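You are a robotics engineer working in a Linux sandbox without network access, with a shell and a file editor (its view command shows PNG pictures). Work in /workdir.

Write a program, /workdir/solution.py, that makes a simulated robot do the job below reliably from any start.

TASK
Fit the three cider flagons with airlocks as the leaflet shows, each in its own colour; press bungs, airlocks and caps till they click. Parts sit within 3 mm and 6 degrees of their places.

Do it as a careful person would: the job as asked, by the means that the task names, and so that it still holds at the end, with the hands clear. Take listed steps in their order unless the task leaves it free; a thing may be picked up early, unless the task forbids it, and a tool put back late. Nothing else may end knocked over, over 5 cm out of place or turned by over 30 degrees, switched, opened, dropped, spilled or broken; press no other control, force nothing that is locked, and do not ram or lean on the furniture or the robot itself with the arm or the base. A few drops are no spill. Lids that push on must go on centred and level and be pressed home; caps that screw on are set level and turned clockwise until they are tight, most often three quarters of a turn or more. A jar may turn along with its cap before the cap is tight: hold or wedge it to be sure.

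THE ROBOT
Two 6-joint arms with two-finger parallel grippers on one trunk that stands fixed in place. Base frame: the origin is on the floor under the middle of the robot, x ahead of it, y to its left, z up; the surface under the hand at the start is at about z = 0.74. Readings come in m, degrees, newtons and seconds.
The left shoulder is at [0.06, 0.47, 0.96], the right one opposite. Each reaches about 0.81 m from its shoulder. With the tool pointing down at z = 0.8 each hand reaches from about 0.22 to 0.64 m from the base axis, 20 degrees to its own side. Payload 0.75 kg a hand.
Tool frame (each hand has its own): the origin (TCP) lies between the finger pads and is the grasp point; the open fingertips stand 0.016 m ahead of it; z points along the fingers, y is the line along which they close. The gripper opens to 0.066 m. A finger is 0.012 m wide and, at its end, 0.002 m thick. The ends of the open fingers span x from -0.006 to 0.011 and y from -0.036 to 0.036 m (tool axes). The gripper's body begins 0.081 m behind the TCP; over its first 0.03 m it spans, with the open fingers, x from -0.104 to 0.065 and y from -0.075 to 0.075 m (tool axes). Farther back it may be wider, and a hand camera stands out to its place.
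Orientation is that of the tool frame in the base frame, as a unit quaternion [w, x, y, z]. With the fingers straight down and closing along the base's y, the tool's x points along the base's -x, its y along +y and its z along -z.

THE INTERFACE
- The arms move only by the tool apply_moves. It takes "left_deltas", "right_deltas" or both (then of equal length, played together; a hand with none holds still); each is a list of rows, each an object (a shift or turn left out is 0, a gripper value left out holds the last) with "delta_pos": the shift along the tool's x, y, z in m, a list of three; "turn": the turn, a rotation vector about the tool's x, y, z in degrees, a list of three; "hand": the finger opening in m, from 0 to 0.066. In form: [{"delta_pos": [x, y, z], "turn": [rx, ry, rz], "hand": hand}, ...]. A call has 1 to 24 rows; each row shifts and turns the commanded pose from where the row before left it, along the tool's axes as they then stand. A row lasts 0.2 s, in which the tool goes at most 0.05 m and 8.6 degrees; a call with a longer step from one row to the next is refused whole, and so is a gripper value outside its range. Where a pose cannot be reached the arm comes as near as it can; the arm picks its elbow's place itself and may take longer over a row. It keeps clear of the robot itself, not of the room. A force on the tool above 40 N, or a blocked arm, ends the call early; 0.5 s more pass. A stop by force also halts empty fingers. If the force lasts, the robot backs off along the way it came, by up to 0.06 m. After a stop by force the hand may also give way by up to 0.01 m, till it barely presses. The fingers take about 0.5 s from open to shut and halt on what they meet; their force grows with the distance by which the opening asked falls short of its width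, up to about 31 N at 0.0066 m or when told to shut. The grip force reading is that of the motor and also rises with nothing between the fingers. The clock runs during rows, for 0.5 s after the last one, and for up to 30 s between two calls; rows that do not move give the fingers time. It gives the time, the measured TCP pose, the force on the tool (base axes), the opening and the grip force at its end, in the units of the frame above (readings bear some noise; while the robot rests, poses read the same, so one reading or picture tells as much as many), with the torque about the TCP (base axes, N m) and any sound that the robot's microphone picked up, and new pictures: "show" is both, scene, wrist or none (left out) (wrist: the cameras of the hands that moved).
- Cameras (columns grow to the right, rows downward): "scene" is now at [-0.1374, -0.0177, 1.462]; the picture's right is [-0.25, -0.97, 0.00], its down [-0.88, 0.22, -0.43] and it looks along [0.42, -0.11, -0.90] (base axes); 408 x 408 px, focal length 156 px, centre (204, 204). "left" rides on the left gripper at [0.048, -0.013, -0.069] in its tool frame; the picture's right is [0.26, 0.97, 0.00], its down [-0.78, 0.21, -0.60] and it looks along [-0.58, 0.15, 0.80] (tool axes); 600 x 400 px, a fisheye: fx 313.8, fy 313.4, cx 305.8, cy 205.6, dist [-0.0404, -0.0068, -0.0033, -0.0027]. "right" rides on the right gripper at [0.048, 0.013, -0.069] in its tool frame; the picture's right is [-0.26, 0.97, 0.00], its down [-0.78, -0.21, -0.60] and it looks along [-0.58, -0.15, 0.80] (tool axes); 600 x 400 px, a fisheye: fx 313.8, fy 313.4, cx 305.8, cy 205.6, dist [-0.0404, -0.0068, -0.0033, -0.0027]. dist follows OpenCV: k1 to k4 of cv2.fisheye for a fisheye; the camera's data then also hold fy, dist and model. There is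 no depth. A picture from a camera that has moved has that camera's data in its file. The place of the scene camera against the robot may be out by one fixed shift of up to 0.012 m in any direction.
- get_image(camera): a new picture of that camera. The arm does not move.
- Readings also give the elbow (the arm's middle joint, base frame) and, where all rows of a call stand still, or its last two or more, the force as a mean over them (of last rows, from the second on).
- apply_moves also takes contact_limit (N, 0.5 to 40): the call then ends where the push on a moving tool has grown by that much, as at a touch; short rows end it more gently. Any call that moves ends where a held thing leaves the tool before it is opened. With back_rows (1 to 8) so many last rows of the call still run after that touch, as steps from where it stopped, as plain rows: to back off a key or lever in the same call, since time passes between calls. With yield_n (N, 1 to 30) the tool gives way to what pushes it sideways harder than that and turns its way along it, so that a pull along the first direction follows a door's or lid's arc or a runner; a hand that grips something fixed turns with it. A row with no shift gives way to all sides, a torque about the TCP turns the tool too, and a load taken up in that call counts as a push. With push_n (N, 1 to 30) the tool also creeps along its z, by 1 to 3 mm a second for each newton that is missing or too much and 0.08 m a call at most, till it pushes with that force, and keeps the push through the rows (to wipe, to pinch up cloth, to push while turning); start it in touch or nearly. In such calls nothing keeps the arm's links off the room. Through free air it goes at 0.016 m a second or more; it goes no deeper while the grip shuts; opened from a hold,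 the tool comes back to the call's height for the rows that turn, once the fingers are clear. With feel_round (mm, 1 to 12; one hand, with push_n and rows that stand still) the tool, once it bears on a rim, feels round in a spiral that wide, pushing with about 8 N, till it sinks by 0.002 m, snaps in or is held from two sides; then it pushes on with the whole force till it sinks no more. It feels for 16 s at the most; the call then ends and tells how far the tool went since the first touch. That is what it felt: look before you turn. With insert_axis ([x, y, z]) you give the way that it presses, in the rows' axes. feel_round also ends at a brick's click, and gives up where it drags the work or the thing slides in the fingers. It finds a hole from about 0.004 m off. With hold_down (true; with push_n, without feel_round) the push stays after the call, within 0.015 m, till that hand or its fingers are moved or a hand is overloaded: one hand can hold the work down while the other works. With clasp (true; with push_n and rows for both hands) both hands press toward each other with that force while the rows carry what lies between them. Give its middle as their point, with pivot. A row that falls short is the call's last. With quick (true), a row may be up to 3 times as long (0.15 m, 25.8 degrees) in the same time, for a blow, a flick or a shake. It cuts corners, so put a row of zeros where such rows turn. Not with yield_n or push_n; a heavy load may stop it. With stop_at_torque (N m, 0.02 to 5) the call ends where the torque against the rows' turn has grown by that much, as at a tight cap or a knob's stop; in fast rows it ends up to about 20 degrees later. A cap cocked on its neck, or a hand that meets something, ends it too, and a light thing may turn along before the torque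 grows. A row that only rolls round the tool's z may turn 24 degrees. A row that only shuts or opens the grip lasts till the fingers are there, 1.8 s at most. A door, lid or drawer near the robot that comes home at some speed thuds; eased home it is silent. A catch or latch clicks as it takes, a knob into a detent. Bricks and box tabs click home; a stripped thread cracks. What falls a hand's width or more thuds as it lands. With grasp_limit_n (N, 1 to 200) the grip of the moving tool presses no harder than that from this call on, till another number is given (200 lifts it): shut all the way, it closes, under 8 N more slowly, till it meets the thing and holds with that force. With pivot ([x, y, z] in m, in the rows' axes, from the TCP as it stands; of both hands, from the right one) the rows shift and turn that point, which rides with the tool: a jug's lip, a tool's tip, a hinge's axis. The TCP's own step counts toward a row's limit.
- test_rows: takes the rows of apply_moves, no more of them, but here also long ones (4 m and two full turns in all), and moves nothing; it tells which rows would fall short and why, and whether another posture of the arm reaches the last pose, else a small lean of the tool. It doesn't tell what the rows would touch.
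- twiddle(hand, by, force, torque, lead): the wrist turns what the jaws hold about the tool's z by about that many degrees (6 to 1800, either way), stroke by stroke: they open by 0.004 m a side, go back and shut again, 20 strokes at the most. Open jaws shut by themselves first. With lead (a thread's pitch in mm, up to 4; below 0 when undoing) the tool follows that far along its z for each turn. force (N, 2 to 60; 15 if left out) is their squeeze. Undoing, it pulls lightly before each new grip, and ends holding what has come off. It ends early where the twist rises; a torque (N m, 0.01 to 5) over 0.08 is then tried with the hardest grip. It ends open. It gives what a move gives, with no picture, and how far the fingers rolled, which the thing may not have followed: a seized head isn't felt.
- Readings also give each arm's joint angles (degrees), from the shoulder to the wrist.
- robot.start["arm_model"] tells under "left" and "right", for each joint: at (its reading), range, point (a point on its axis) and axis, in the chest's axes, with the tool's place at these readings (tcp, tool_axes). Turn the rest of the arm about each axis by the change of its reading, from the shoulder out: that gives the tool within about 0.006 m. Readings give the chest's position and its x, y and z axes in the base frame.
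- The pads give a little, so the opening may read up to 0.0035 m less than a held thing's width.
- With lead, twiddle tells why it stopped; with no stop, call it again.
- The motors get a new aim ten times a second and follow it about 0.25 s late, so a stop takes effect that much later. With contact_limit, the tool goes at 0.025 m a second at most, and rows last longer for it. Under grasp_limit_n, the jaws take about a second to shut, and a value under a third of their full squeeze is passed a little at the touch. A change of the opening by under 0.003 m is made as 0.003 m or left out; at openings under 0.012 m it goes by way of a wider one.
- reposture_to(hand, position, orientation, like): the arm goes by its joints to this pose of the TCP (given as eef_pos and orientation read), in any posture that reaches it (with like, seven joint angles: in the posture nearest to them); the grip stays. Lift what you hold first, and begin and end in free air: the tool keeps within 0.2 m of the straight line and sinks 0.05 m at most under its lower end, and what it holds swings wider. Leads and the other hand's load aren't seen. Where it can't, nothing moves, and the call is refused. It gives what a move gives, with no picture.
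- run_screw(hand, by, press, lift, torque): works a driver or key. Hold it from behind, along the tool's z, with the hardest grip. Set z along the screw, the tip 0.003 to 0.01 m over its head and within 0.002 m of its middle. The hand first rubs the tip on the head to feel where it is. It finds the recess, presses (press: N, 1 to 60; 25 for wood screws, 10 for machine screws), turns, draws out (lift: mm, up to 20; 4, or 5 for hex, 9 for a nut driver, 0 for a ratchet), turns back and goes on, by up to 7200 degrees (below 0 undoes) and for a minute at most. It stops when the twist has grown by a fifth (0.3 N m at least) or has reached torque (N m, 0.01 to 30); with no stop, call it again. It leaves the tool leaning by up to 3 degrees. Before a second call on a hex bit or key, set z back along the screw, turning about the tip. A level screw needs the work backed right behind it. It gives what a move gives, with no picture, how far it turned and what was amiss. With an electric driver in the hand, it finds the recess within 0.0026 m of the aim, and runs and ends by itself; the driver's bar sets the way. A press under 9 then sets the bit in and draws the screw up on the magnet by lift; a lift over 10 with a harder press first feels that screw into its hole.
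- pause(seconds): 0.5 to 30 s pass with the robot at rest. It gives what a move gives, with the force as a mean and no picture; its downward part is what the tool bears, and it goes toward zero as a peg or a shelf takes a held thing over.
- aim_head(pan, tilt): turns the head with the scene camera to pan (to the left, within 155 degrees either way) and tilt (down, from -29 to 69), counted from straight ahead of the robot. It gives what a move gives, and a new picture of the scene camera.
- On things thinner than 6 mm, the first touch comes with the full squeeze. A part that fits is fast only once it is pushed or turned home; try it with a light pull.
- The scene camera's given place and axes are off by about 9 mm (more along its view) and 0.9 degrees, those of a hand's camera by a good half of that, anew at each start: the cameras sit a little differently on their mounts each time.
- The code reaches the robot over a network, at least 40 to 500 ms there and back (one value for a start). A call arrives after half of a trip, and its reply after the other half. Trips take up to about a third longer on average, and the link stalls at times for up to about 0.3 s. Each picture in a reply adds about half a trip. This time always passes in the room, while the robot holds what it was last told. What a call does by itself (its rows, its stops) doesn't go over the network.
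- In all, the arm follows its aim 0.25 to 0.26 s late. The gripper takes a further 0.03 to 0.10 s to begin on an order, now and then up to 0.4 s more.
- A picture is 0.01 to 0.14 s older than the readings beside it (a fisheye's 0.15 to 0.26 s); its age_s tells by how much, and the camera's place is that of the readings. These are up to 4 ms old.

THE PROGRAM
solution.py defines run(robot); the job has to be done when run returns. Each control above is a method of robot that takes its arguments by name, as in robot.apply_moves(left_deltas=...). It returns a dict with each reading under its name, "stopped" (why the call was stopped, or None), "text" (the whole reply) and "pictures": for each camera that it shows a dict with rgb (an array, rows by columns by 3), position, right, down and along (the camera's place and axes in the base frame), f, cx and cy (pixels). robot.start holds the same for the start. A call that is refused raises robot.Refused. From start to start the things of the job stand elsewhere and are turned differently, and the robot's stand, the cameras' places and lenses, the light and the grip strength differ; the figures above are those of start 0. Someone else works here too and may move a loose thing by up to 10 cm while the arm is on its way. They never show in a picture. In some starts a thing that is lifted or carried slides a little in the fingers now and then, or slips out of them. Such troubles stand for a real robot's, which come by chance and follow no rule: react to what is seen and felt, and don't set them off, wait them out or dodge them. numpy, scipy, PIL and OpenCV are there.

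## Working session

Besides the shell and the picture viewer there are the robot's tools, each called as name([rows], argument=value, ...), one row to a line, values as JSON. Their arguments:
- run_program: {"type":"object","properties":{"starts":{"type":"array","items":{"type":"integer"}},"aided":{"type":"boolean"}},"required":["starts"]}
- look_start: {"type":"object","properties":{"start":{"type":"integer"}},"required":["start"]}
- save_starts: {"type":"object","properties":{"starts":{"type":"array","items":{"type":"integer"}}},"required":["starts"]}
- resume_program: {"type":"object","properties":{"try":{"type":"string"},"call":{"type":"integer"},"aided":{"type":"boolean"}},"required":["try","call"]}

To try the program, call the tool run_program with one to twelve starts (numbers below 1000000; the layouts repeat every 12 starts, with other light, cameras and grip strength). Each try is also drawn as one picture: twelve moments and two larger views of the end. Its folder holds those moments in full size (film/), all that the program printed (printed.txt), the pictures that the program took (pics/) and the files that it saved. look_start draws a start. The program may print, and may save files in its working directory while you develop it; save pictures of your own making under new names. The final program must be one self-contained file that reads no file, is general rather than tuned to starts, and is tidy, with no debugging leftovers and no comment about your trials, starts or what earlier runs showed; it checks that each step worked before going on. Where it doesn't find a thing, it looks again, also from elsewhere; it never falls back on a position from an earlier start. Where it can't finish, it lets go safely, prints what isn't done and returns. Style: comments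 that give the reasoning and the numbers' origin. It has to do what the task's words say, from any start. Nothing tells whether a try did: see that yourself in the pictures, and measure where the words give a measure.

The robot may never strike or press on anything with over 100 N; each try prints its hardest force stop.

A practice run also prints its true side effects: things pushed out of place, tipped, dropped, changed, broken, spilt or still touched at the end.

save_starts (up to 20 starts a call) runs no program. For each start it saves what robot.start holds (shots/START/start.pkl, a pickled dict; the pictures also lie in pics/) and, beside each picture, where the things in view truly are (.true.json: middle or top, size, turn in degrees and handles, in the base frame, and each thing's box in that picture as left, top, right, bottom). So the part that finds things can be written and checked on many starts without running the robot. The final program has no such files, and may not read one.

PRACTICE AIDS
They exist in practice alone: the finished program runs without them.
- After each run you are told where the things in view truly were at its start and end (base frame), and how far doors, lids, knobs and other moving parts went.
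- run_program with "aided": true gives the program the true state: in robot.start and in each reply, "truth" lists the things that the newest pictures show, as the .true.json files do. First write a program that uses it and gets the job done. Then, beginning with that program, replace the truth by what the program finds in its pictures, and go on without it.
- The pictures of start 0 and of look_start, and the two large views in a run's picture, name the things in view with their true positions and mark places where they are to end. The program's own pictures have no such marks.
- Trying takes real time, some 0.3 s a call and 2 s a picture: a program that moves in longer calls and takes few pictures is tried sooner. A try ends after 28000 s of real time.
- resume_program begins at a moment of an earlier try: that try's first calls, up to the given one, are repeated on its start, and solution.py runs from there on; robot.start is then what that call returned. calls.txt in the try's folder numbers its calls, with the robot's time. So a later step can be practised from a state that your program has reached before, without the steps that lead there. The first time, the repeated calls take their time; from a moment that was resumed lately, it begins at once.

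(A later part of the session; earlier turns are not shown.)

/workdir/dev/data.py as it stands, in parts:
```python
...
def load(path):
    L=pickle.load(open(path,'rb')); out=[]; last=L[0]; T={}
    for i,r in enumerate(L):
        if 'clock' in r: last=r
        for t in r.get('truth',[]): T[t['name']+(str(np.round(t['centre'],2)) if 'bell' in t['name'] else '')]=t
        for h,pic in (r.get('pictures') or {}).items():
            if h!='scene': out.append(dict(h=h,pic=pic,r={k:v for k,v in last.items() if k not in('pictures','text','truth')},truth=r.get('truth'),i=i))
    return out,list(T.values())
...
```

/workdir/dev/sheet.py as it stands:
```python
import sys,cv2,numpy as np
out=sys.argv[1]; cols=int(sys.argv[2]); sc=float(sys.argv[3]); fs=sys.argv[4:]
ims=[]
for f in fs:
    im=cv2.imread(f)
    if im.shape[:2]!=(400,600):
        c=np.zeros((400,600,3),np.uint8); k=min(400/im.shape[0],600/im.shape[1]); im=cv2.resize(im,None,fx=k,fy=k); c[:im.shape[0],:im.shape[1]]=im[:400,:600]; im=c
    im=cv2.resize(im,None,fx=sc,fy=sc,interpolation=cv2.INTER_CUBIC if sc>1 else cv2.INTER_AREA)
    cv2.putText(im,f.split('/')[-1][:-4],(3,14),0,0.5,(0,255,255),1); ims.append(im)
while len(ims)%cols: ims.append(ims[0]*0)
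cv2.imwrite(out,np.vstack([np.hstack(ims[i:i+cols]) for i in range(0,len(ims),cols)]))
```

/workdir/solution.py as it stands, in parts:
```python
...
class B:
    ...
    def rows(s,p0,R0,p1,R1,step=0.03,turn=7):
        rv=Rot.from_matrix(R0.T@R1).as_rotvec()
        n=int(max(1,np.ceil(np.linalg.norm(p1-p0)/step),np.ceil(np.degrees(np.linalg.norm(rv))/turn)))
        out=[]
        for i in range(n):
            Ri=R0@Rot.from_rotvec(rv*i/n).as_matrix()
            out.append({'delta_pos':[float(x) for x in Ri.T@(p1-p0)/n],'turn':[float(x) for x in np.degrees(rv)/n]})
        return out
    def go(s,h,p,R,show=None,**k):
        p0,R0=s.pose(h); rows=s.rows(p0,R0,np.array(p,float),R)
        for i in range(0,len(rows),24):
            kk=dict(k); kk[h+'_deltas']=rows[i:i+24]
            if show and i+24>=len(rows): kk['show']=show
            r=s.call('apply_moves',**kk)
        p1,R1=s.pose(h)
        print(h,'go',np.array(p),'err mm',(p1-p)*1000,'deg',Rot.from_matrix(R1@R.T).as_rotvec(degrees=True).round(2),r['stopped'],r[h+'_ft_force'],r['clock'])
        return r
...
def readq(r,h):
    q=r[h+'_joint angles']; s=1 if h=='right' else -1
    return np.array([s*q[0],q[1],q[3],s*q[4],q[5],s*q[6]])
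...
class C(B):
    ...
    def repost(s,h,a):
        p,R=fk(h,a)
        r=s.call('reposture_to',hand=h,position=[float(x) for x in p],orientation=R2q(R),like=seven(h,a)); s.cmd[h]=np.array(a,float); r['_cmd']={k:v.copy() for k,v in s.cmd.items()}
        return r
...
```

```bash
cd /workdir; mkdir -p src; cat > src/00_head.py <<'E'
import numpy as np
import cv2
from scipy.spatial.transform import Rotation

MM = 0.001
UP = np.array([0.0, 0.0, 1.0])
TABLE = 0.74


def unit(v):
    return v / np.maximum(np.linalg.norm(v, axis=-1, keepdims=True), 1e-12)


def norm(v):
    return np.linalg.norm(v, axis=-1)


def wrap(deg):
    return (deg + 180.0) % 360.0 - 180.0


def spin(axis, deg):
    """Rotation(s) about the base axis 0, 1 or 2; deg may be an array."""
    a = np.radians(np.asarray(deg, float))
    i, j = (axis + 1) % 3, (axis + 2) % 3
    R = np.zeros(a.shape + (3, 3))
    R[..., axis, axis] = 1
    R[..., i, i] = R[..., j, j] = np.cos(a)
    R[..., j, i] = np.sin(a)
    R[..., i, j] = -np.sin(a)
    return R


def turn_by(rotvec):
    return Rotation.from_rotvec(rotvec).as_matrix()


def turn_of(R):
    return Rotation.from_matrix(R).as_rotvec()


def angle(a, b):
    return np.degrees(np.arccos(np.clip(np.sum(unit(a) * unit(b), -1), -1, 1)))


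def heading(deg):
    return spin(2, deg)[..., 0]


def bearing(v):
    return np.degrees(np.arctan2(v[..., 1], v[..., 0]))


def attitude(yaw, lean):
    """Tool axes with a level closing line: fingers down, then leaning toward the heading yaw.
    With a positive lean the hand camera is on the under side."""
    return spin(2, yaw) @ spin(1, -np.asarray(lean, float)) @ np.diag([-1.0, 1.0, -1.0])

E
cat > src/10_arm.py <<'E'

# ---------------------------------------------------------------- the arms
# Link lengths as robot.start["arm_model"] gives them.
UPPER = np.array([0.06, 0.0, 0.3])
FORE, HAND = 0.3, 0.1997
LOW = np.array([-170, -100, 22, -170, -102, -172])
HIGH = np.array([170, 67, 170, 170, 123, 172])


def links(shoulder, q):
    """Elbow, wrist, TCP, tool axes and the six joint axes for joint angles q (..., 6)."""
    R1 = spin(2, q[..., 0])
    R2 = R1 @ spin(1, q[..., 1])
    R3 = R2 @ spin(1, q[..., 2] - 90)
    R4 = R3 @ spin(0, q[..., 3])
    R5 = R4 @ spin(1, q[..., 4])
    R6 = R5 @ spin(0, q[..., 5])
    elbow = shoulder + R2 @ UPPER
    wrist = elbow + FORE * R3[..., 0]
    axes = np.stack([R1[..., 2], R1[..., 1], R1[..., 1], R3[..., 0], R4[..., 1], R5[..., 0]], -2)
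    return elbow, wrist, wrist + HAND * R6[..., 0], R6 @ spin(1, 90), axes


def joints_for(shoulder, p, R, flip=1):
    """Closed-form inverse of links, elbow up; NaN where the wrist is out of reach."""
    w = p - HAND * R[..., 2] - shoulder
    d, upper = norm(w), norm(UPPER)
    crook = np.degrees(np.arctan2(UPPER[0], UPPER[2]))
    with np.errstate(invalid='ignore'):
        rise = np.arctan2(w[..., 2], norm(w[..., :2])) + np.arccos((upper**2 + d * d - FORE**2) / (2 * upper * d))
        bend = np.pi - np.arccos((upper**2 + FORE**2 - d * d) / (2 * upper * FORE))
    q1, q2, q3 = bearing(w), 90 - np.degrees(rise) - crook, np.degrees(bend) + crook
    M = np.swapaxes(spin(2, q1) @ spin(1, q2 + q3 - 90), -1, -2) @ R @ spin(1, -90)
    wrist = [np.arctan2(flip * M[..., 1, 0], -flip * M[..., 2, 0]), flip * np.arccos(np.clip(M[..., 0, 0], -1, 1)),
             np.arctan2(flip * M[..., 0, 1], flip * M[..., 0, 2])]
    return np.stack([q1, q2, q3] + [np.degrees(a) for a in wrist], -1)


class Arm:
    """One arm, steered by its joints: the rows are differences along a joint path."""

    def __init__(self, link, name):
        self.link, self.name = link, name
        self.side = 1 if name == 'right' else -1
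        self.shoulder = np.array([0.06, -0.47 * self.side, 0.96])
        self.error = np.zeros(12)   # joint zeros (rad), then shift (m) and turn (rad) of the stand
        self.aim = self.q
        self.slack = np.zeros((2, 6))

    def read(self, what):
        return self.link.state[self.name + '_' + what]

    @property
    def q(self):
        """The joint readings (steps of 0.1 degrees), sharpened by the finer TCP reading."""
        a = self.read('joint angles')
        q = np.array([self.side * a[0], a[1], a[3], self.side * a[4], a[5], self.side * a[6]], float)
        J = self.jacobian(q)[:3]
        miss = np.array(self.read('eef_pos')) - links(self.shoulder, q)[2]
        return q + np.degrees(J.T @ np.linalg.solve(J @ J.T + 0.03**2 * np.eye(3), miss))

    def jacobian(self, q, point=None):
        elbow, wrist, tcp, _, axes = links(self.shoulder, q)
        centres = np.array([self.shoulder, self.shoulder, elbow, wrist, wrist, wrist])
        return np.vstack([np.cross(axes, (tcp if point is None else point) - centres).T, axes.T])

    def frame(self, q=None):
        """Elbow, wrist, TCP and tool axes where they truly are, by the calibration."""
        q = self.q if q is None else q
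        elbow, wrist, tcp, R, _ = links(np.zeros(3), q + np.degrees(self.error[:6]))
        B, at = turn_by(self.error[9:]), self.shoulder + self.error[6:9]
        return elbow @ B.T + at, wrist @ B.T + at, tcp @ B.T + at, B @ R

    def pose(self, q=None):
        return self.frame(q)[2:]

    def solve(self, p, R, flip=1):
        B, at = turn_by(self.error[9:]), self.shoulder + self.error[6:9]
        return joints_for(np.zeros(3), (p - at) @ B, B.T @ R, flip) - np.degrees(self.error[:6])

    def lag(self, q):
        """Reading minus aim at rest, after a joint has gone forward (row 0) or back (row 1).
        Friction holds each joint within this band; the shoulder's widens with the reach."""
        reach = norm(links(self.shoulder, q)[1][:2] - self.shoulder[:2])
        return np.array([[-0.15, 0.25, -0.2, -0.15, -0.2, -0.2],
                         [0.15, 0.8 + 3.6 * reach, 0.85, 0.15, 0.5, 0.2]]) + self.slack

    def rows(self, path, stride=0.04):
        rows = []
        for goal in path:
            start = self.aim
            tcp, R = links(self.shoulder, np.linspace(start, goal, 9))[2:4]
            swing = np.degrees(norm(turn_of(np.swapaxes(R[:-1], 1, 2) @ R[1:]))).max()
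            count = int(8 * max(norm(np.diff(tcp, axis=0)).max() / stride, swing / 7.5,
                                np.abs(goal - start).max() / 8 / 9)) + 1
            tcp, R = links(self.shoulder, np.linspace(start, goal, count + 1))[2:4]
            for i in range(count):
                rows.append({'delta_pos': (R[i].T @ (tcp[i + 1] - tcp[i])).tolist(),
                             'turn': np.degrees(turn_of(R[i].T @ R[i + 1])).tolist()})
            self.aim = np.array(goal, float)
        return rows

    def play(self, rows, **options):
        for i in range(0, len(rows), 24):
            reply = self.link.call('apply_moves', **{self.name + '_deltas': rows[i:i + 24]}, **options)
            if reply['stopped']:
                break
        return reply

    def reposture(self, q):
        tcp, R = links(self.shoulder, q)[2:4]
        x, y, z, w = Rotation.from_matrix(R).as_quat().tolist()
        like = [self.side * q[0], q[1], 0, q[2], self.side * q[3], q[4], self.side * q[5]]
        self.link.call('reposture_to', hand=self.name, position=tcp.tolist(), orientation=[w, x, y, z],
                       like=[float(a) for a in like])
        self.aim = np.array(q, float)

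    def follow(self, path, stride=0.04):
        """Go through these joint readings, each aim leading by the friction band."""
        at, aims, way = self.q, [], np.zeros(6)
        lead = at - self.aim
        for goal in path:
            going = np.abs(goal - at) > 0.04
            way = np.where(going, np.sign(goal - at), way)
            band = self.lag(goal)
            lead = np.where(going, np.where(way > 0, band[0], band[1]), lead)
            aims.append(goal - lead)
            at = goal
        reply = self.play(self.rows(aims, stride) + [{}])
        if not reply['stopped']:
            miss = self.q - at
            self.slack[0] += np.where(way > 0, np.clip(0.7 * miss, -0.4, 0.4), 0)
            self.slack[1] += np.where(way < 0, np.clip(0.7 * miss, -0.4, 0.4), 0)
        return reply

    def grip(self, width, **options):
        self.play([{'hand': float(width)}, {}], **options)
        return self.read('width')


class Link:
    def __init__(self, robot):
        self.robot, self.state = robot, robot.start

    def call(self, name, **arguments):
        reply = getattr(self.robot, name)(**arguments)
        if 'clock' in reply:
            self.state = reply
        return reply

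E
cat > dev/x0.py <<'E'
import pickle
np.set_printoptions(precision=2, suppress=True, linewidth=200)
LOG=open('log.txt','w')
def say(*a): print(*a,file=LOG,flush=True)
class DLink(Link):
    def __init__(s,robot): Link.__init__(s,robot); s.log=[robot.start]; s.n=0
    def call(s,name,**k):
        r=Link.call(s,name,**k); s.n+=1; r['_call']=(name,k); s.log.append(r); return r
def line(a,p,R,step=0.02):
    p0,R0=a.pose(); rv=turn_of(R0.T@R); n=int(max(norm(p-p0)/step,np.degrees(norm(rv))/6))+1
    return [a.solve(p0+(p-p0)*u,R0@turn_by(rv*u)) for u in np.arange(1,n+1)/n]
def rep(a,tag,p=None,R=None):
    r=a.link.state; P,Q=a.pose(); t=r['text']
    extra=[l for l in t.split('\n') if not l.startswith(('left_','right_','clock','chest','head'))]
    say(a.link.n,tag,'t',r['clock'],'err' if p is not None else 'at',(P-(0 if p is None else p))*1000,'' if R is None else np.degrees(turn_of(Q@R.T)),'lag',a.q-a.aim,'F',r.get(a.name+'_mean force',a.read('ft_force')),'w',a.read('width'),a.read('grasp_force'),r['stopped'] or '',r.get('sound',''))
def goto(a,p,R,n=1,tag='',stride=0.04):
    p=np.array(p,float)
    for i in range(n):
        a.follow(line(a,p,R),stride)
        if tag: rep(a,tag,p,R)
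        if norm(a.pose()[0]-p)<0.0006: break
def truth(a,name,near=None):
    r=a.link.call('get_image',camera=a.name); ts=[t for t in r['truth'] if t['name']==name]
    if near is not None: ts.sort(key=lambda t:norm(np.array(t['centre'])-near))
    if ts: say('   truth',name,ts[0]['centre'],'tilt',ts[0]['tilt'],'yaw',ts[0]['yaw'],'in hand',(a.pose()[1].T@(np.array(ts[0]['centre'])-a.pose()[0]))*1000); return np.array(ts[0]['centre'])
    say('   not seen',name)
def press(a,F,steps=1,hold=2):
    J=a.jacobian(a.q); K=np.array([0.5,0.56,0.56,1.2,1.2,1.2])
    return a.play(a.rows([a.aim+K*(J[:3].T@np.array(F))*(i+1)/steps for i in range(steps)])+[{}]*hold)
def setup(robot):
    L=DLink(robot); a=Arm(L,'right'); b=Arm(L,'left')
    a.error=np.r_[np.radians([-0.7,0.1,0,2.2,2.2,-1.0]),0.0073,-0.0025,0.0008,0.0031,-0.005,0.0039]
    return L,a,b
def pick(a,G,R,g,name,w=0.066,**k):
    p=np.array(G)-R@[0.0025,0,g]
    goto(a,np.r_[a.pose()[0][:2],1.04],a.pose()[1]); a.follow([a.solve(np.r_[p[:2],1.04],R)]); a.grip(w)
    goto(a,p+0.06*UP,R); c=truth(a,name,np.array(G))
    if norm((c-G)[:2])>0.02: say('MOVED'); p[:2]+=(c-G)[:2]
    goto(a,p+0.03*UP,R,2); goto(a,p+0.008*UP,R,2,stride=.01); goto(a,p,R,2,'pick'); truth(a,name,np.array(G))
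    a.grip(0,**k); rep(a,'shut'); truth(a,name,np.array(G))
    goto(a,np.r_[p[:2],1.04],R); c=truth(a,name,a.pose()[0]); P,Q=a.pose(); return Q.T@(c-P)
def over(a,F,R,hold,name):
    p=np.array(F)-R@hold
    a.follow([a.solve(np.r_[p[:2],1.04],R)]); goto(a,p+0.03*UP,R,2); truth(a,name,p); goto(a,p+0.01*UP,R,2,stride=.01);goto(a,p,R,3,'over'); truth(a,name,p); return p
E
cat src/00_head.py src/10_arm.py dev/x0.py > solution.py; cat >> solution.py <<'E'
def run(robot):
    L,a,b=setup(robot)
    try:
        b.reposture(b.solve(np.array([.3,.65,1.1]),attitude(30,0))); a.reposture(a.solve(np.array([.45,-.3,1.08]),attitude(20,25)))
        R=attitude(20,25); rng=np.random.default_rng(0); p0=np.array([.45,-.3,1.0])
        goto(a,p0,R,3,'test')
        for i in range(6): goto(a,p0+rng.normal(size=3)*.003,R,4,f'test{i}')
        L.call('pause',seconds=5); rep(a,'creep'); L.call('pause',seconds=5); rep(a,'creep')
        F=np.array([.4,-.3,.88]); R=attitude(20,15)
        h=pick(a,[.33,-.066,.746],R,.011,'red neck ring',grasp_limit_n=12); h=np.array([.0025,0,.011])
        p=over(a,F+.012*UP,R,h,'red neck ring')
        for dz in(10,18,26,30,34,38): goto(a,p-dz*MM*UP,R,1,f'ring {dz}',stride=.005); a.slack*=dz<30
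        truth(a,'red neck ring'); a.grip(0.066); truth(a,'red neck ring'); goto(a,p+.05*UP,R); truth(a,'red neck ring')
        R=attitude(60,30)
        h=pick(a,[.499,-.054,.761],R,.004,'red bung',w=.05,grasp_limit_n=200); h=np.array([.0025,0,.004])+R.T@[0,0,-.008]
        R=attitude(26,30); p=over(a,F+.018*UP,R,h,'red bung')
        for dz in(5,10,14): goto(a,p-dz*MM*UP,R,1,f'bung {dz}',stride=.005)
        truth(a,'red bung')
        for i in range(7):
            r=press(a,[0,0,-4]); rep(a,f'press {4*i+4}'); 
            if i%2==0: truth(a,'red bung')
        say(r['text'])
        press(a,[0,0,26]); rep(a,'relax'); a.grip(.05); truth(a,'red bung'); goto(a,p+.05*UP,R); truth(a,'red bung')
    finally: pickle.dump(L.log,open('log.pkl','wb'))
E
```

```text
(no output)
```

run_program(starts=[0], aided=true)

```text
start 0: the program ran to its end; ended at 147 s after 109 calls; force stops 4, the hardest at 45 N; side effects: none; picture: runs/009_start0/film.png
truly, at the start (base frame, m): red neck ring middle [0.33, -0.066, 0.746], turned 128.0 degrees; float bell middle [0.3, -0.524, 0.761], turned 119.0 degrees; green neck ring middle [0.528, 0.039, 0.746], turned -149.0 degrees; float bell middle [0.256, -0.506, 0.761], turned -14.0 degrees; purple neck ring middle [0.263, -0.424, 0.746], turned -10.0 degrees; float bell middle [0.516, -0.701, 0.761], turned 3.0 degrees; red bung middle [0.499, -0.054, 0.753], turned -123.0 degrees; red airlock middle [0.528, -0.306, 0.757], turned -53.0 degrees; red dust cap middle [0.292, -0.618, 0.751], turned -7.0 degrees; green bung middle [0.569, -0.221, 0.753], turned 10.0 degrees; green airlock middle [0.514, -0.599, 0.757], turned -160.0 degrees; green dust cap middle [0.592, -0.408, 0.751], turned -29.0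 degrees; purple bung middle [0.34, 0.169, 0.753], turned 45.0 degrees; purple airlock middle [0.46, -0.725, 0.757], turned -94.0 degrees; purple dust cap middle [0.298, -0.172, 0.751], turned -130.0 degrees; flagon carrier middle [0.4, -0.3, 0.81], turned -90.0 degrees
truly, at the end (base frame, m): red neck ring middle [0.392, -0.305, 0.858], turned 126.0 degrees; float bell middle [0.3, -0.524, 0.761], turned 119.0 degrees; green neck ring middle [0.528, 0.039, 0.746], turned -149.0 degrees; float bell middle [0.256, -0.506, 0.761], turned -14.0 degrees; purple neck ring middle [0.263, -0.424, 0.746], turned -10.0 degrees; float bell middle [0.516, -0.701, 0.761], turned 3.0 degrees; red bung middle [0.502, -0.022, 0.755], turned -65.0 degrees; red airlock middle [0.528, -0.306, 0.757], turned -53.0 degrees; red dust cap middle [0.292, -0.618, 0.751], turned -7.0 degrees; green bung middle [0.569, -0.221, 0.753], turned 10.0 degrees; green airlock middle [0.514, -0.599, 0.757], turned -160.0 degrees; green dust cap middle [0.592, -0.408, 0.751], turned -29.0 degrees; purple bung middle [0.34, 0.169, 0.753], turned 45.0 degrees; purple airlock middle [0.46, -0.725, 0.757], turned -94.0 degrees; purple dust cap middle [0.298, -0.172, 0.751], turned -130.0 degrees; flagon carrier middle [0.391, -0.305, 0.81], turned -89.0 degrees
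```

```bash
cd /workdir; tr -s ' ' < $(ls -d runs/* | tail -1)/log.txt
```

```text
3 test t 5.8 err [-1.75 -0.31 1.7 ] [ 0.07 0.08 -0.25] lag [-0.06 -0.12 -0.12 0.09 0.85 0.18] F [1.1, -0.4, 5.1] w 0.0661 0.1 
4 test t 6.8 err [0.74 0.63 1.34] [ 0.3 -0.5 -0.03] lag [ 0.17 -0.2 0.97 -0.13 0.23 0.28] F [-6.0, -2.4, -1.0] w 0.0661 0.1 
5 test t 7.9 err [-0.62 -0.01 -0.18] [0.06 0.07 0.06] lag [ 0.15 -0.22 1.04 0.01 -0.2 0.13] F [-7.4, -3.1, -2.4] w 0.0661 0.1 
6 test0 t 8.9 err [ 0.07 -1.23 -1.07] [-0.06 0.17 0.21] lag [-0.09 -0.16 1.11 0.38 -0.19 -0.46] F [-8.7, -4.0, -3.2] w 0.0661 0.0 
7 test0 t 9.9 err [ 1.56 -0.77 2.56] [-0.29 -0.13 0.12] lag [-0.17 2.08 0.49 0.05 0.32 -0.12] F [1.1, -0.7, -7.1] w 0.0661 0.1 
8 test0 t 10.9 err [-1.02 -0.43 2.08] [ 0.23 -0.09 0.01] lag [-0.23 1.67 -0.05 0.12 0.5 -0.26] F [11.3, 4.0, 2.3] w 0.0661 0.0 
9 test0 t 11.9 err [-0.52 -0.46 0.2 ] [ 0.15 0.06 -0.14] lag [-0.29 -0.33 0.79 0.28 0.48 -0.19] F [-7.1, -3.5, -1.7] w 0.0661 0.0 
10 test1 t 12.9 err [-0.13 -0.84 -1.56] [-0.13 -0.07 0.5 ] lag [-0.18 -0.31 0.26 0.41 0.13 -0.6 ] F [-0.4, -0.1, 4.2] w 0.0661 0.0 
11 test1 t 13.9 err [-0.9 -1.09 -2.78] [-0.44 0.6 0.49] lag [-0.41 -0.04 0.8 0.55 0.2 -0.96] F [-9.9, -5.1, -3.4] w 0.0661 0.0 
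12 test1 t 15.0 err [-0.79 -0.19 -0.67] [-0.36 0.28 -0.2 ] lag [-0.18 1.89 0.7 0.05 0.66 -0.06] F [0.3, -1.0, -6.1] w 0.0661 0.2 
13 test1 t 16.0 err [-0.14 0.76 1.47] [-0.14 -0.22 -0.16] lag [ 0.16 1.75 0.03 -0.46 0.64 0.4 ] F [9.0, 4.4, 2.0] w 0.0661 0.0 
14 test2 t 17.0 err [-0.38 1.07 -0.54] [0.22 0.07 0.15] lag [-0.2 -0.27 0.86 0.02 0.46 -0.07] F [-7.8, -4.9, -1.7] w 0.0661 0.0 
15 test2 t 18.0 err [ 0.47 0.95 -1.12] [-0.28 0.38 0.14] lag [-0.08 0.16 0.42 0.11 0.53 -0.25] F [-10.2, -4.9, -3.3] w 0.0661 0.1 
16 test2 t 19.0 err [ 1.61 1.52 -0.06] [ 0.14 0.1 -0.38] lag [ 0.19 2.21 -0.41 -0.15 0.63 0.32] F [9.9, 4.1, 0.6] w 0.0661 0.0 
17 test2 t 20.0 err [0.21 0.73 0.33] [ 0.17 0.03 -0.39] lag [ 0.26 2.14 -0.39 -0.2 0.63 0.57] F [9.7, 5.8, 1.4] w 0.0661 0.0 
18 test3 t 21.0 err [ 0.98 -0.01 0.17] [ 0.1 -0.1 0.18] lag [ 0.08 2.17 -0.44 0.05 0.25 -0.01] F [8.9, 5.3, 0.1] w 0.0661 0.0 
19 test3 t 22.1 err [-0.22 -0.41 0.26] [ 0.12 -0.05 -0.02] lag [-0.3 2.02 -0.29 0.28 0.2 -0.36] F [11.1, 4.0, 0.2] w 0.0661 0.1 
20 test4 t 23.1 err [ 0.22 0. -0.12] [ 0.12 -0.23 0.01] lag [-0.3 1.96 -0.13 0.25 0.25 -0.34] F [10.7, 4.6, 1.6] w 0.0661 0.1 
21 test5 t 24.1 err [-1.11 -1.53 -4.14] [-0.34 0.14 0.14] lag [ 0.07 -0.23 1.23 -0.23 -0.25 -0.02] F [-9.5, -3.6, -3.1] w 0.0661 0.1 
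22 test5 t 25.1 err [-0.04 0.47 2.46] [ 0.29 0.11 -0.33] lag [-0.3 1.9 0.57 0.04 0.35 -0.06] F [0.6, -0.8, -6.1] w 0.0661 0.0 
23 test5 t 26.1 err [ 0.59 0.95 -3.33] [-0.33 0.21 0.24] lag [-0.15 0.26 -0.2 0.04 0.19 -0. ] F [-0.3, -0.7, 2.9] w 0.0661 0.0 
24 test5 t 27.1 err [-0.74 1.12 -2.29] [-0.15 0.4 0.23] lag [ 0.24 2.23 -0.21 0.07 0.36 -0.13] F [6.8, 4.0, -1.9] w 0.0661 0.1 
25 creep t 32.8 at [ 446.96 -301.28 997.65] lag [ 0.11 2.05 -0.17 0.16 0.38 -0.33] F [5.55, 3.34, -2.3] w 0.0661 0.0 
26 creep t 38.4 at [ 446.76 -301.86 998.45] lag [ 0.05 1.92 -0.17 0.18 0.49 -0.33] F [4.59, 2.91, -2.12] w 0.0661 0.1 
 truth red neck ring [0.33, -0.066, 0.746] tilt 0 yaw 128.0 in hand [16.13 -1.76 69.37]
36 pick t 52.5 err [-0.49 2.14 2.92] [ 0.23 -0.16 0.18] lag [ 0.43 0.03 -0.12 -0.07 0.34 0.26] F [-0.7, 1.5, 9.8] w 0.0658 0.1 
37 pick t 53.5 err [-0.45 2.03 2.81] [ 0.32 -0.23 0.18] lag [ 0.56 -0.2 -0.1 -0.17 0.26 0.34] F [-2.2, 3.5, 17.2] w 0.0658 0.0 
 truth red neck ring [0.33, -0.066, 0.746] tilt 0 yaw 128.0 in hand [ 3.57 -2.12 13.61]
39 shut t 55.9 at [329.66 -64.53 760.47] lag [ 0.51 -0.29 0.01 -0.36 0.17 0.64] F [-2.53, 1.05, 14.7] w 0.054 11.7 
 truth red neck ring [0.33, -0.067, 0.746] tilt 0 yaw 128.0 in hand [ 4.36 -2.5 13.8 ]
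 truth red neck ring [0.333, -0.07, 1.02] tilt 2 yaw 125.0 in hand [ 5.55 -0.89 23.54]
 truth red neck ring [0.396, -0.302, 0.907] tilt 2 yaw 125.0 in hand [ 7.16 -0.69 22.59]
49 over t 69.2 err [-0.28 -0.92 2.12] [ 0.32 -0.48 0.04] lag [-0.22 -0.4 0.23 0.05 -0.11 -0.06] F [2.3, 0.7, 7.7] w 0.0535 10.1 
50 over t 71.8 err [-5.44 12.01 -0.91] [0.91 0.65 0.5 ] lag [ 1.4 0.13 0.5 1.21 -0.04 0.46] F [-1.5, 7.4, 0.7] w 0.0232 4.9 stopped in row 2 (right hand): the held thing left the tool; the commanded pose is now the measured one 
51 over t 73.1 err [-2.89 7.2 5.97] [ 1.02 -0.18 0.2 ] lag [ 1.15 1.37 -0.13 0.94 0.38 0.31] F [5.8, 3.7, -3.0] w 0.0 24.3 
 truth red neck ring [0.4, -0.298, 0.858] tilt 0 yaw 123.0 in hand [12.38 -6.68 49.64]
53 ring 10 t 75.3 err [-3.04 2.99 1.29] [ 0.48 -0.1 0.45] lag [ 1.13 -0.69 0.35 0.96 0.02 -0.03] F [-1.2, 1.5, 3.1] w 0.0 24.6 
54 ring 18 t 76.5 err [-0.25 0.92 0.03] [ 0.46 0.07 -0.1 ] lag [ 0.91 -0.58 0.3 1.46 -0.1 -0.37] F [1.3, 1.1, 4.3] w 0.0 24.3 
55 ring 26 t 78.0 err [1.76 2.6 5.72] [-0.08 -0.71 0.63] lag [ 0.22 -1.08 -0.27 0.68 0.43 -0.2 ] F [2.7, -4.6, 13.7] w 0.0 23.9 
56 ring 30 t 79.2 err [3.44 3.13 7.82] [ 1.23 -0.78 -0.59] lag [ 0.81 -1.71 -0.67 0.74 0.35 -0.33] F [3.2, -2.1, 26.3] w 0.0 24.6 
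57 ring 34 t 80.4 err [ 3.42 3.34 12.02] [ 1.17 -1.45 -0.58] lag [-0.02 -1.28 -0.62 0.38 0.64 0.38] F [7.5, -4.5, 20.6] w 0.0 23.9 
58 ring 38 t 81.4 err [ 3.69 3.26 15.85] [ 1.36 -1.96 -0.4 ] lag [ 0.26 -1.97 -0.49 0.35 0.65 0.59] F [-0.2, -6.0, 31.8] w 0.0 24.0 
 truth red neck ring [0.4, -0.298, 0.858] tilt 0 yaw 123.0 in hand [10.18 -0.2 21.05]
 truth red neck ring [0.4, -0.298, 0.858] tilt 0 yaw 123.0 in hand [ 9.77 0.45 21.9 ]
 truth red neck ring [0.395, -0.301, 0.858] tilt 0 yaw 125.0 in hand [ 7.91 -4.19 48.05]
 truth red bung [0.506, -0.021, 0.757] tilt 77 yaw -54.0 in hand [-37.61 1.9 24.38]
MOVED
73 pick t 108.1 err [-19.24 -42.4 -3.34] [ 0.43 2.68 -1.29] lag [-3.32 -6.13 16.19 9.33 -6.32 -9.43] F [-12.7, -13.7, 10.0] w 0.0498 0.1 
74 pick t 109.7 err [-21.62 -39.78 -3.43] [ 0. 2.62 -1.16] lag [-3.21 -6.48 16.36 8.44 -6.54 -8.43] F [-10.2, -10.5, 6.4] w 0.0498 0.0 
 truth red bung [0.502, -0.022, 0.755] tilt 65 yaw -65.0 in hand [-33.39 4.71 26.77]
76 shut t 111.1 at [486.58 -61.06 761.45] lag [-3.34 -6.25 16.13 8.34 -6.75 -8.93] F [-7.43, -11.55, 8.72] w 0.0 24.0 
 truth red bung [0.502, -0.022, 0.755] tilt 65 yaw -65.0 in hand [-33.09 6.59 25.82]
 truth red bung [0.502, -0.022, 0.755] tilt 65 yaw -65.0 in hand [ 87.79 2.62 259.44]
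 truth red bung [0.502, -0.022, 0.755] tilt 65 yaw -65.0 in hand [-105.4 223.2 280.8]
86 over t 126.7 err [ -8.33 -15.61 -2.13] [0.76 0.69 1.37] lag [ -6.89 -4.68 7.66 12.37 0.15 -15.38] F [-4.5, -3.8, 1.3] w 0.0 24.6 
87 over t 127.7 err [-13.48 -17.49 -6.92] [-0.59 2.32 1.18] lag [ -6.76 -4.77 8.03 10.37 -1.19 -13.18] F [-3.5, -2.9, 1.4] w 0.0 24.0 
88 over t 128.9 err [ -9.24 -11.72 -5.19] [0.18 0.66 1.8 ] lag [ -6.65 -4.85 8.4 11.28 -0.47 -14.18] F [-7.5, -5.3, 1.4] w 0.0 24.2 
 truth red bung [0.502, -0.022, 0.755] tilt 65 yaw -65.0 in hand [-128.18 203.19 247.34]
90 bung 5 t 130.3 err [-8.25 -8.97 -6.95] [0.05 0.91 2.1 ] lag [ -6.71 -4.52 8.32 11.9 -0.84 -14.81] F [-6.7, -3.8, 2.1] w 0.0 23.7 
91 bung 10 t 131.5 err [-8.36 -4.96 -7.43] [-0.06 1.12 2.49] lag [ -6.47 -4.46 8.23 12.23 -0.99 -14.95] F [-5.9, -3.4, 2.8] w 0.0 24.2 
92 bung 14 t 132.7 err [-8.82 -2.74 -6.6 ] [-0.22 1.29 2.92] lag [ -6.52 -4.6 8.26 12.74 -0.76 -15.58] F [-7.3, -4.9, 1.2] w 0.0 24.1 
 truth red bung [0.502, -0.022, 0.755] tilt 65 yaw -65.0 in hand [-138.28 191.23 231.48]
94 press 4 t 134.3 at [ 391.36 -302.65 885.94] lag [ -6.47 -4.72 7.58 12.55 -1.67 -15.48] F [0.67, 0.02, 8.22] w 0.0 24.5 
 truth red bung [0.502, -0.022, 0.755] tilt 65 yaw -65.0 in hand [-142.01 191.22 226.76]
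96 press 8 t 135.7 at [ 391.42 -302.68 885.69] lag [ -6.2 -5.51 6.87 11.05 -2.24 -13.68] F [0.57, -0.32, 17.64] w 0.0 24.1 
97 press 12 t 136.9 at [ 391.46 -302.82 885.35] lag [ -6.06 -6.32 6.22 10.16 -2.89 -12.38] F [6.36, 4.61, 29.25] w 0.0 24.4 
 truth red bung [0.502, -0.022, 0.755] tilt 65 yaw -65.0 in hand [-140.48 195.03 224.28]
99 press 16 t 138.3 at [ 391.78 -303.08 886.22] lag [ -6.03 -7.27 5.46 9.66 -3.29 -11.58] F [9.22, 5.69, 38.09] w 0.0 0.1 stopped in row 3 (right hand): the force on the tool passed its limit at 40 N (the readings are from after the stop); the commanded pose is now the measured one 
100 press 20 t 139.5 at [ 392.42 -303.73 885.89] lag [ -6. -8.04 4.79 8.74 -4.01 -11.08] F [1.52, 1.86, 11.11] w 0.0 0.0 
 truth red bung [0.502, -0.022, 0.755] tilt 65 yaw -65.0 in hand [-139.41 197.8 223.5 ]
102 press 24 t 140.9 at [ 392.31 -303.45 885.71] lag [ -6.06 -8.85 4.1 9.34 -4.59 -11.88] F [4.48, 2.57, 22.26] w 0.0 0.0 
103 press 28 t 142.1 at [ 392.39 -303.48 885.45] lag [ -5.82 -9.66 3.46 7.92 -5.27 -10.18] F [12.2, 7.22, 31.31] w 0.0 0.2 
 truth red bung [0.502, -0.022, 0.755] tilt 65 yaw -65.0 in hand [-139.1 198.19 222.78]
clock: 142.1
left_eef_pos: [0.3012, 0.6506, 1.0937]
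left_orientation: [-0.011, -0.26, 0.966, -0.003]
left_ft_force: [-0.3, 0.0, 1.2]
left_mean force: [0.09, -0.32, -0.14]
left_wrist_torque: [0.01, 0.02, 0.0]
left_width: 0.0661
left_grasp_force: 0.1
left_joint angles: [-36.7, -9.9, 0.0, 94.6, -0.2, 96.6, -6.7]
left_elbow: [0.066, 0.4741, 1.266]
right_eef_pos: [0.3903, -0.2971, 0.887]
right_orientation: [0.261, -0.247, 0.932, 0.053]
right_ft_force: [13.6, 7.8, 34.6]
right_mean force: [12.2, 7.22, 31.31]
right_wrist_torque: [-0.26, 0.77, -0.02]
right_width: 0.0
right_grasp_force: 0.2
right_joint angles: [28.2, -1.8, 0.0, 134.5, -3.3, 16.6, 1.4]
right_elbow: [0.104, -0.4459, 1.262]
right joints allow a turn about the tool's z of: [170.0, -180.0]
chest position: [-0.0002, 0.0004, 0.9601]
chest axes: [[1.0, 0.0, 0.0003], [0.0, 1.0, -0.0004], [-0.0003, 0.0004, 1.0]]
head pan, tilt: [-14.2, 64.6]
stops so far: 4, the hardest at 45 N
105 relax t 143.9 at [ 406.73 -294.69 912.91] lag [ -6.33 -6.51 6.16 12.11 -2.61 -13.98] F [-2.93, -2.67, -7.1] w 0.0 0.1 
 truth red bung [0.502, -0.022, 0.755] tilt 65 yaw -65.0 in hand [-86.51 193.78 251.45]
 truth red bung [0.502, -0.022, 0.755] tilt 65 yaw -65.0 in hand [ 15.57 207.79 352.28]
```

```bash
cd /workdir; R=runs/009_start0; ls $R/pics | grep png | tr '\n' ' '; python3 dev/sheet.py v/a.png 4 0.75 $(ls $R/pics/*right.png | sed -n 2,13p); python3 - <<'E'
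import pickle
L=pickle.load(open('runs/009_start0/log.pkl','rb'))
for i,r in enumerate(L):
    if r.get('stopped'): print(i,r['_call'][0],r['stopped'][:110],r.get('right_eef_pos'))
print(L[50]['text'][:300],'...',L[50]['text'][-300:]); print([k for k in L[50] if not k.startswith(('left','right'))])
E
```

```text
000_left.png 000_right.png 000_scene.png 039_right.png 047_right.png 049_right.png 052_right.png 057_right.png 064_right.png 072_right.png 075_right.png 077_right.png 083_right.png 092_right.png 094_right.png 097_right.png 102_right.png 109_right.png 113_right.png 115_right.png 119_right.png 122_right.png 125_right.png 129_right.png 131_right.png 50 apply_moves stopped in row 2 (right hand): the held thing left the tool; the commanded pose is now the measured one [0.394, -0.2833, 0.9023]
62 apply_moves stopped in row 6 (right hand): the force on the tool passed its limit at 40 N (the readings are from after the [0.3917, -0.2937, 0.9063]
69 apply_moves stopped in row 3 (right hand): the force on the tool passed its limit at 45 N (the readings are from after the [0.4852, -0.0545, 0.7616]
71 apply_moves stopped in row 10 (right hand): the force on the tool passed its limit at 40 N (the readings are from after th [0.4835, -0.0572, 0.7611]
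99 apply_moves stopped in row 3 (right hand): the force on the tool passed its limit at 40 N (the readings are from after the [0.3898, -0.297, 0.8877]
clock: 71.8
left_eef_pos: [0.3013, 0.6506, 1.0941]
left_orientation: [-0.009, -0.26, 0.966, -0.002]
left_ft_force: [3.4, 1.5, 3.4]
left_wrist_torque: [-0.16, 0.2, 0.02]
left_width: 0.0661
left_grasp_force: 0.1
left_joint angles: [-36.7, -10.0, 0.0, 94.7, -0.2, 96.5, -6.7]
left_elbow: [0.0651, 0.4742 ... allow a turn about the tool's z of: [160.0, -180.0]
chest position: [0.0, -0.0001, 0.96]
chest axes: [[1.0, 0.0, 0.0001], [0.0, 1.0, -0.0001], [-0.0001, 0.0001, 1.0]]
head pan, tilt: [-14.2, 64.6]
stopped in row 2 (right hand): the held thing left the tool; the commanded pose is now the measured one
['stopped', 'text', 'clock', 'chest position', 'chest axes', 'head pan, tilt', 'stopped in row 2 (right hand)', 'truth', 'pictures', '_call']
```

View /workdir/v/a.png

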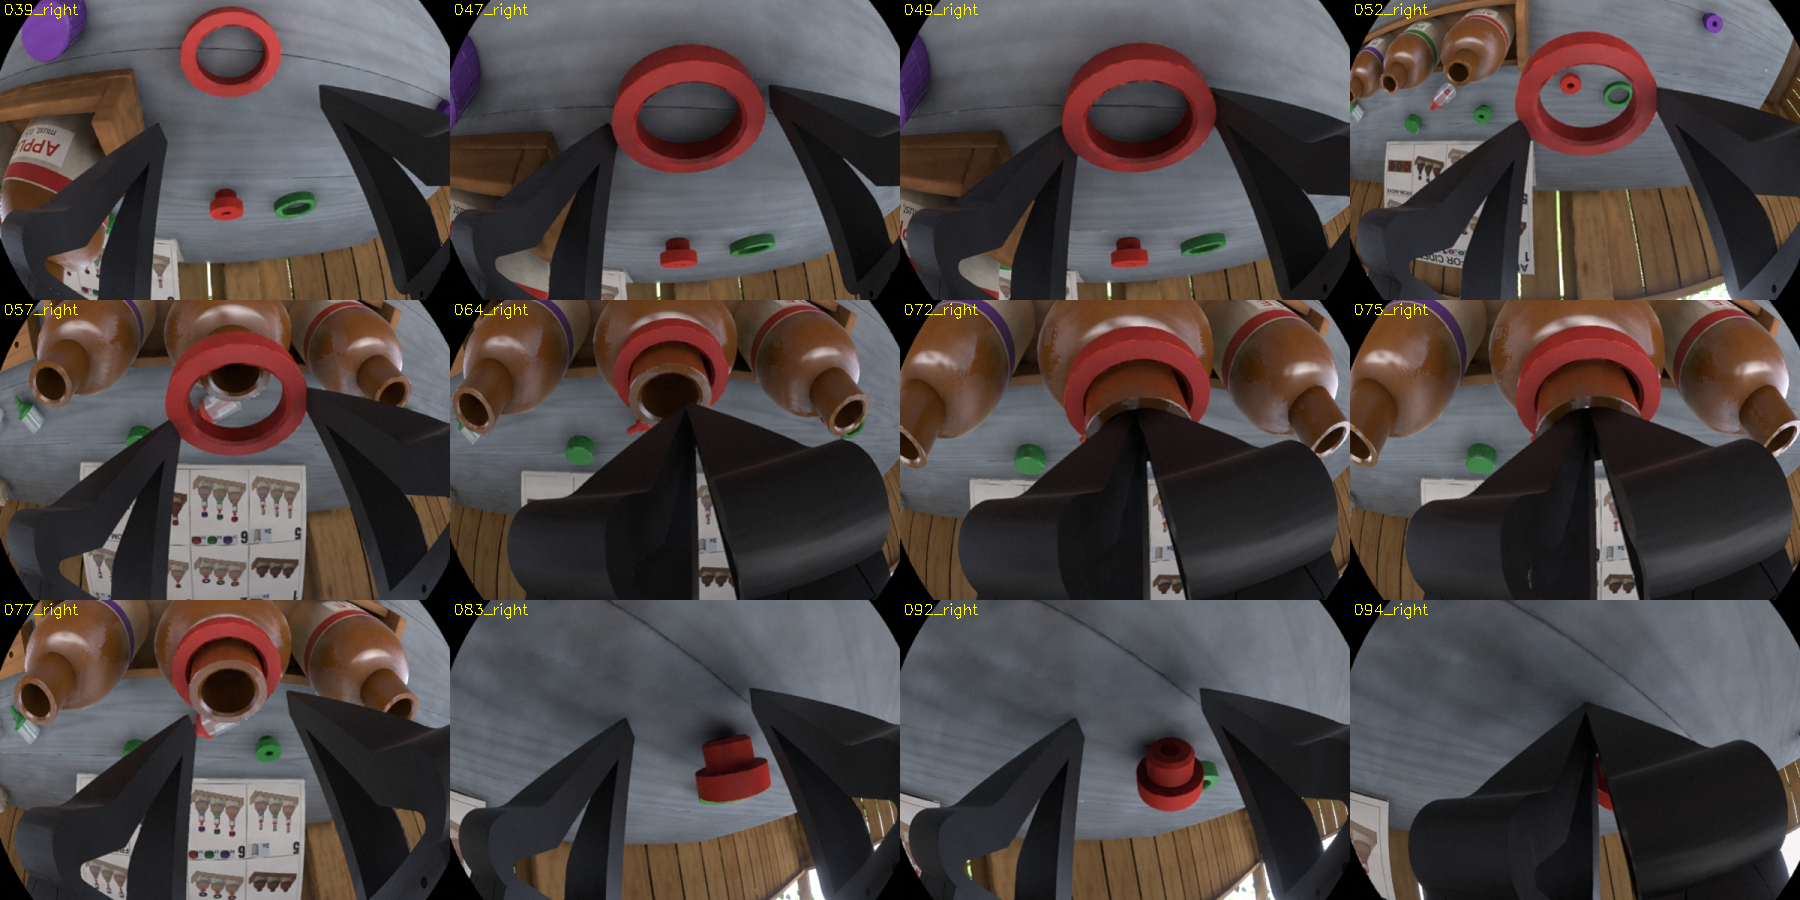

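```bash
cd /workdir; python3 - <<'E'
s=open('src/10_arm.py').read()
s=s.replace("""            if reply['stopped']:
                break
""","""            if reply['stopped']:
                self.aim, self.adrift = self.q, True
                break
""").replace("        self.aim = np.array(q, float)\n\n    def follow","        self.aim, self.adrift = np.array(q, float), False\n\n    def follow")
open('src/10_arm.py','w').write(s)
E
cat src/00_head.py src/10_arm.py dev/x0.py > solution.py; cat >> solution.py <<'E'
def run(robot):
    L,a,b=setup(robot); out=[]
    b.reposture(b.solve(np.array([.3,.65,1.1]),attitude(30,0)))
    for p in ([.45,-.3,1.05],[.5,-.02,1.02]):
        a.reposture(a.solve(np.array(p),attitude(bearing(np.array(p)-a.shoulder),22)))
        for j,st,n in ((1,.3,14),(2,.2,12),(4,.15,10),(0,.1,8)):
            for sg in(1,-1,-1,1):
                for i in range(n if sg else 1):
                    r=a.play(a.rows([a.aim+np.eye(6)[j]*st*sg])); out.append((j,a.aim.copy(),a.q,a.read('ft_force'),a.read('wrist_torque'),r['clock']))
        for i in range(12):
            r=a.play(a.rows([a.aim+np.eye(6)[1]*(3.5 if i%2 else -3.5)])); out.append((9,a.aim.copy(),a.q,a.read('ft_force'),a.read('wrist_torque'),r['clock']))
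            for k in range(2):
                r=L.call('pause',seconds=.5+2*k); out.append((9,a.aim.copy(),a.q,a.read('ft_force'),a.read('wrist_torque'),r['clock']))
    pickle.dump(out,open('out.pkl','wb'))
E
cat > dev/plot.py <<'E'
import cv2,numpy as np
def plot(series,w=600,h=330,title=''):
    im=np.full((h,w,3),255,np.uint8); al=np.concatenate([np.c_[x,y] for x,y in series]); lo,hi=al.min(0),al.max(0); hi=np.maximum(hi,lo+1e-9)
    for k,(x,y) in enumerate(series):
        P=((np.c_[x,y]-lo)/(hi-lo)*[w-60,-(h-50)]+[45,h-25]).astype(np.int32); c=[(200,0,0),(0,0,220),(0,150,0),(0,150,200),(150,0,150),(0,0,0)][k%6]
        cv2.polylines(im,[P],False,c,1,cv2.LINE_AA)
        for p in P: cv2.circle(im,tuple(map(int,p)),2,c,-1)
    for t,p in((f'{hi[1]:.2f}',(2,25)),(f'{lo[1]:.2f}',(2,h-25)),(f'{lo[0]:.2f}',(45,h-5)),(f'{hi[0]:.2f}',(w-60,h-5)),(title,(150,14))): cv2.putText(im,t,p,0,.45,(0,0,0))
    cv2.rectangle(im,(0,0),(w-1,h-1),(128,)*3); return im
def sheet(ims,cols,out='v/a.png'):
    ims=list(ims)
    while len(ims)%cols: ims.append(ims[0]*0)
    cv2.imwrite(out,np.vstack([np.hstack(ims[i:i+cols]) for i in range(0,len(ims),cols)]))
E
```

```text
(no output)
```

run_program(starts=[0], aided=true)

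```text
start 0: the program ran to its end; ended at 421 s after 427 calls; force stops 0; side effects: none; picture: runs/010_start0/film.png
truly, at the start (base frame, m): red neck ring middle [0.33, -0.066, 0.746], turned 128.0 degrees; float bell middle [0.3, -0.524, 0.761], turned 119.0 degrees; green neck ring middle [0.528, 0.039, 0.746], turned -149.0 degrees; float bell middle [0.256, -0.506, 0.761], turned -14.0 degrees; purple neck ring middle [0.263, -0.424, 0.746], turned -10.0 degrees; float bell middle [0.516, -0.701, 0.761], turned 3.0 degrees; red bung middle [0.499, -0.054, 0.753], turned -123.0 degrees; red airlock middle [0.528, -0.306, 0.757], turned -53.0 degrees; red dust cap middle [0.292, -0.618, 0.751], turned -7.0 degrees; green bung middle [0.569, -0.221, 0.753], turned 10.0 degrees; green airlock middle [0.514, -0.599, 0.757], turned -160.0 degrees; green dust cap middle [0.592, -0.408, 0.751], turned -29.0 degrees; purple bung middle [0.34, 0.169, 0.753], turned 45.0 degrees; purple airlock middle [0.46, -0.725, 0.757], turned -94.0 degrees; purple dust cap middle [0.298, -0.172, 0.751], turned -130.0 degrees; flagon carrier middle [0.4, -0.3, 0.81], turned -90.0 degrees
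truly, at the end (base frame, m): red neck ring middle [0.33, -0.066, 0.746], turned 128.0 degrees; float bell middle [0.3, -0.524, 0.761], turned 119.0 degrees; green neck ring middle [0.528, 0.039, 0.746], turned -149.0 degrees; float bell middle [0.256, -0.506, 0.761], turned -14.0 degrees; purple neck ring middle [0.263, -0.424, 0.746], turned -10.0 degrees; float bell middle [0.516, -0.701, 0.761], turned 3.0 degrees; red bung middle [0.499, -0.054, 0.753], turned -123.0 degrees; red airlock middle [0.528, -0.306, 0.757], turned -53.0 degrees; green bung middle [0.569, -0.221, 0.753], turned 10.0 degrees; green airlock middle [0.514, -0.599, 0.757], turned -160.0 degrees; purple bung middle [0.34, 0.169, 0.753], turned 45.0 degrees; purple airlock middle [0.46, -0.725, 0.757], turned -94.0 degrees; purple dust cap middle [0.298, -0.172, 0.751], turned -130.0 degrees; flagon carrier middle [0.4, -0.3, 0.81], turned -90.0 degrees; leaflet middle [0.757, -0.337, 0.873], turned -91.0 degrees
```

```bash
cd /workdir; python3 - <<'E'
import sys,pickle,glob,itertools; sys.path.insert(0,'dev')
from plot import *
o=pickle.load(open(sorted(glob.glob('runs/*/out.pkl'))[-1],'rb')); ims=[]
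for j,g in itertools.groupby(o,lambda x:x[0]):
    g=list(g); A=np.array([x[1] for x in g]); Q=np.array([x[2] for x in g])
    if j<9: ims.append(plot([(A[:,j]-A[0,j],Q[:,k]-A[:,k]) for k in [j]+[k for k in(1,2,4) if k!=j]],450,330,f'j{j+1} lag vs aim'))
    else: ims.append(plot([([x[5] for x in g],Q[:,k]-A[:,k]) for k in(1,2,4)],450,330,'time'))
sheet(ims,4)
E
```

```text
(no output)
```

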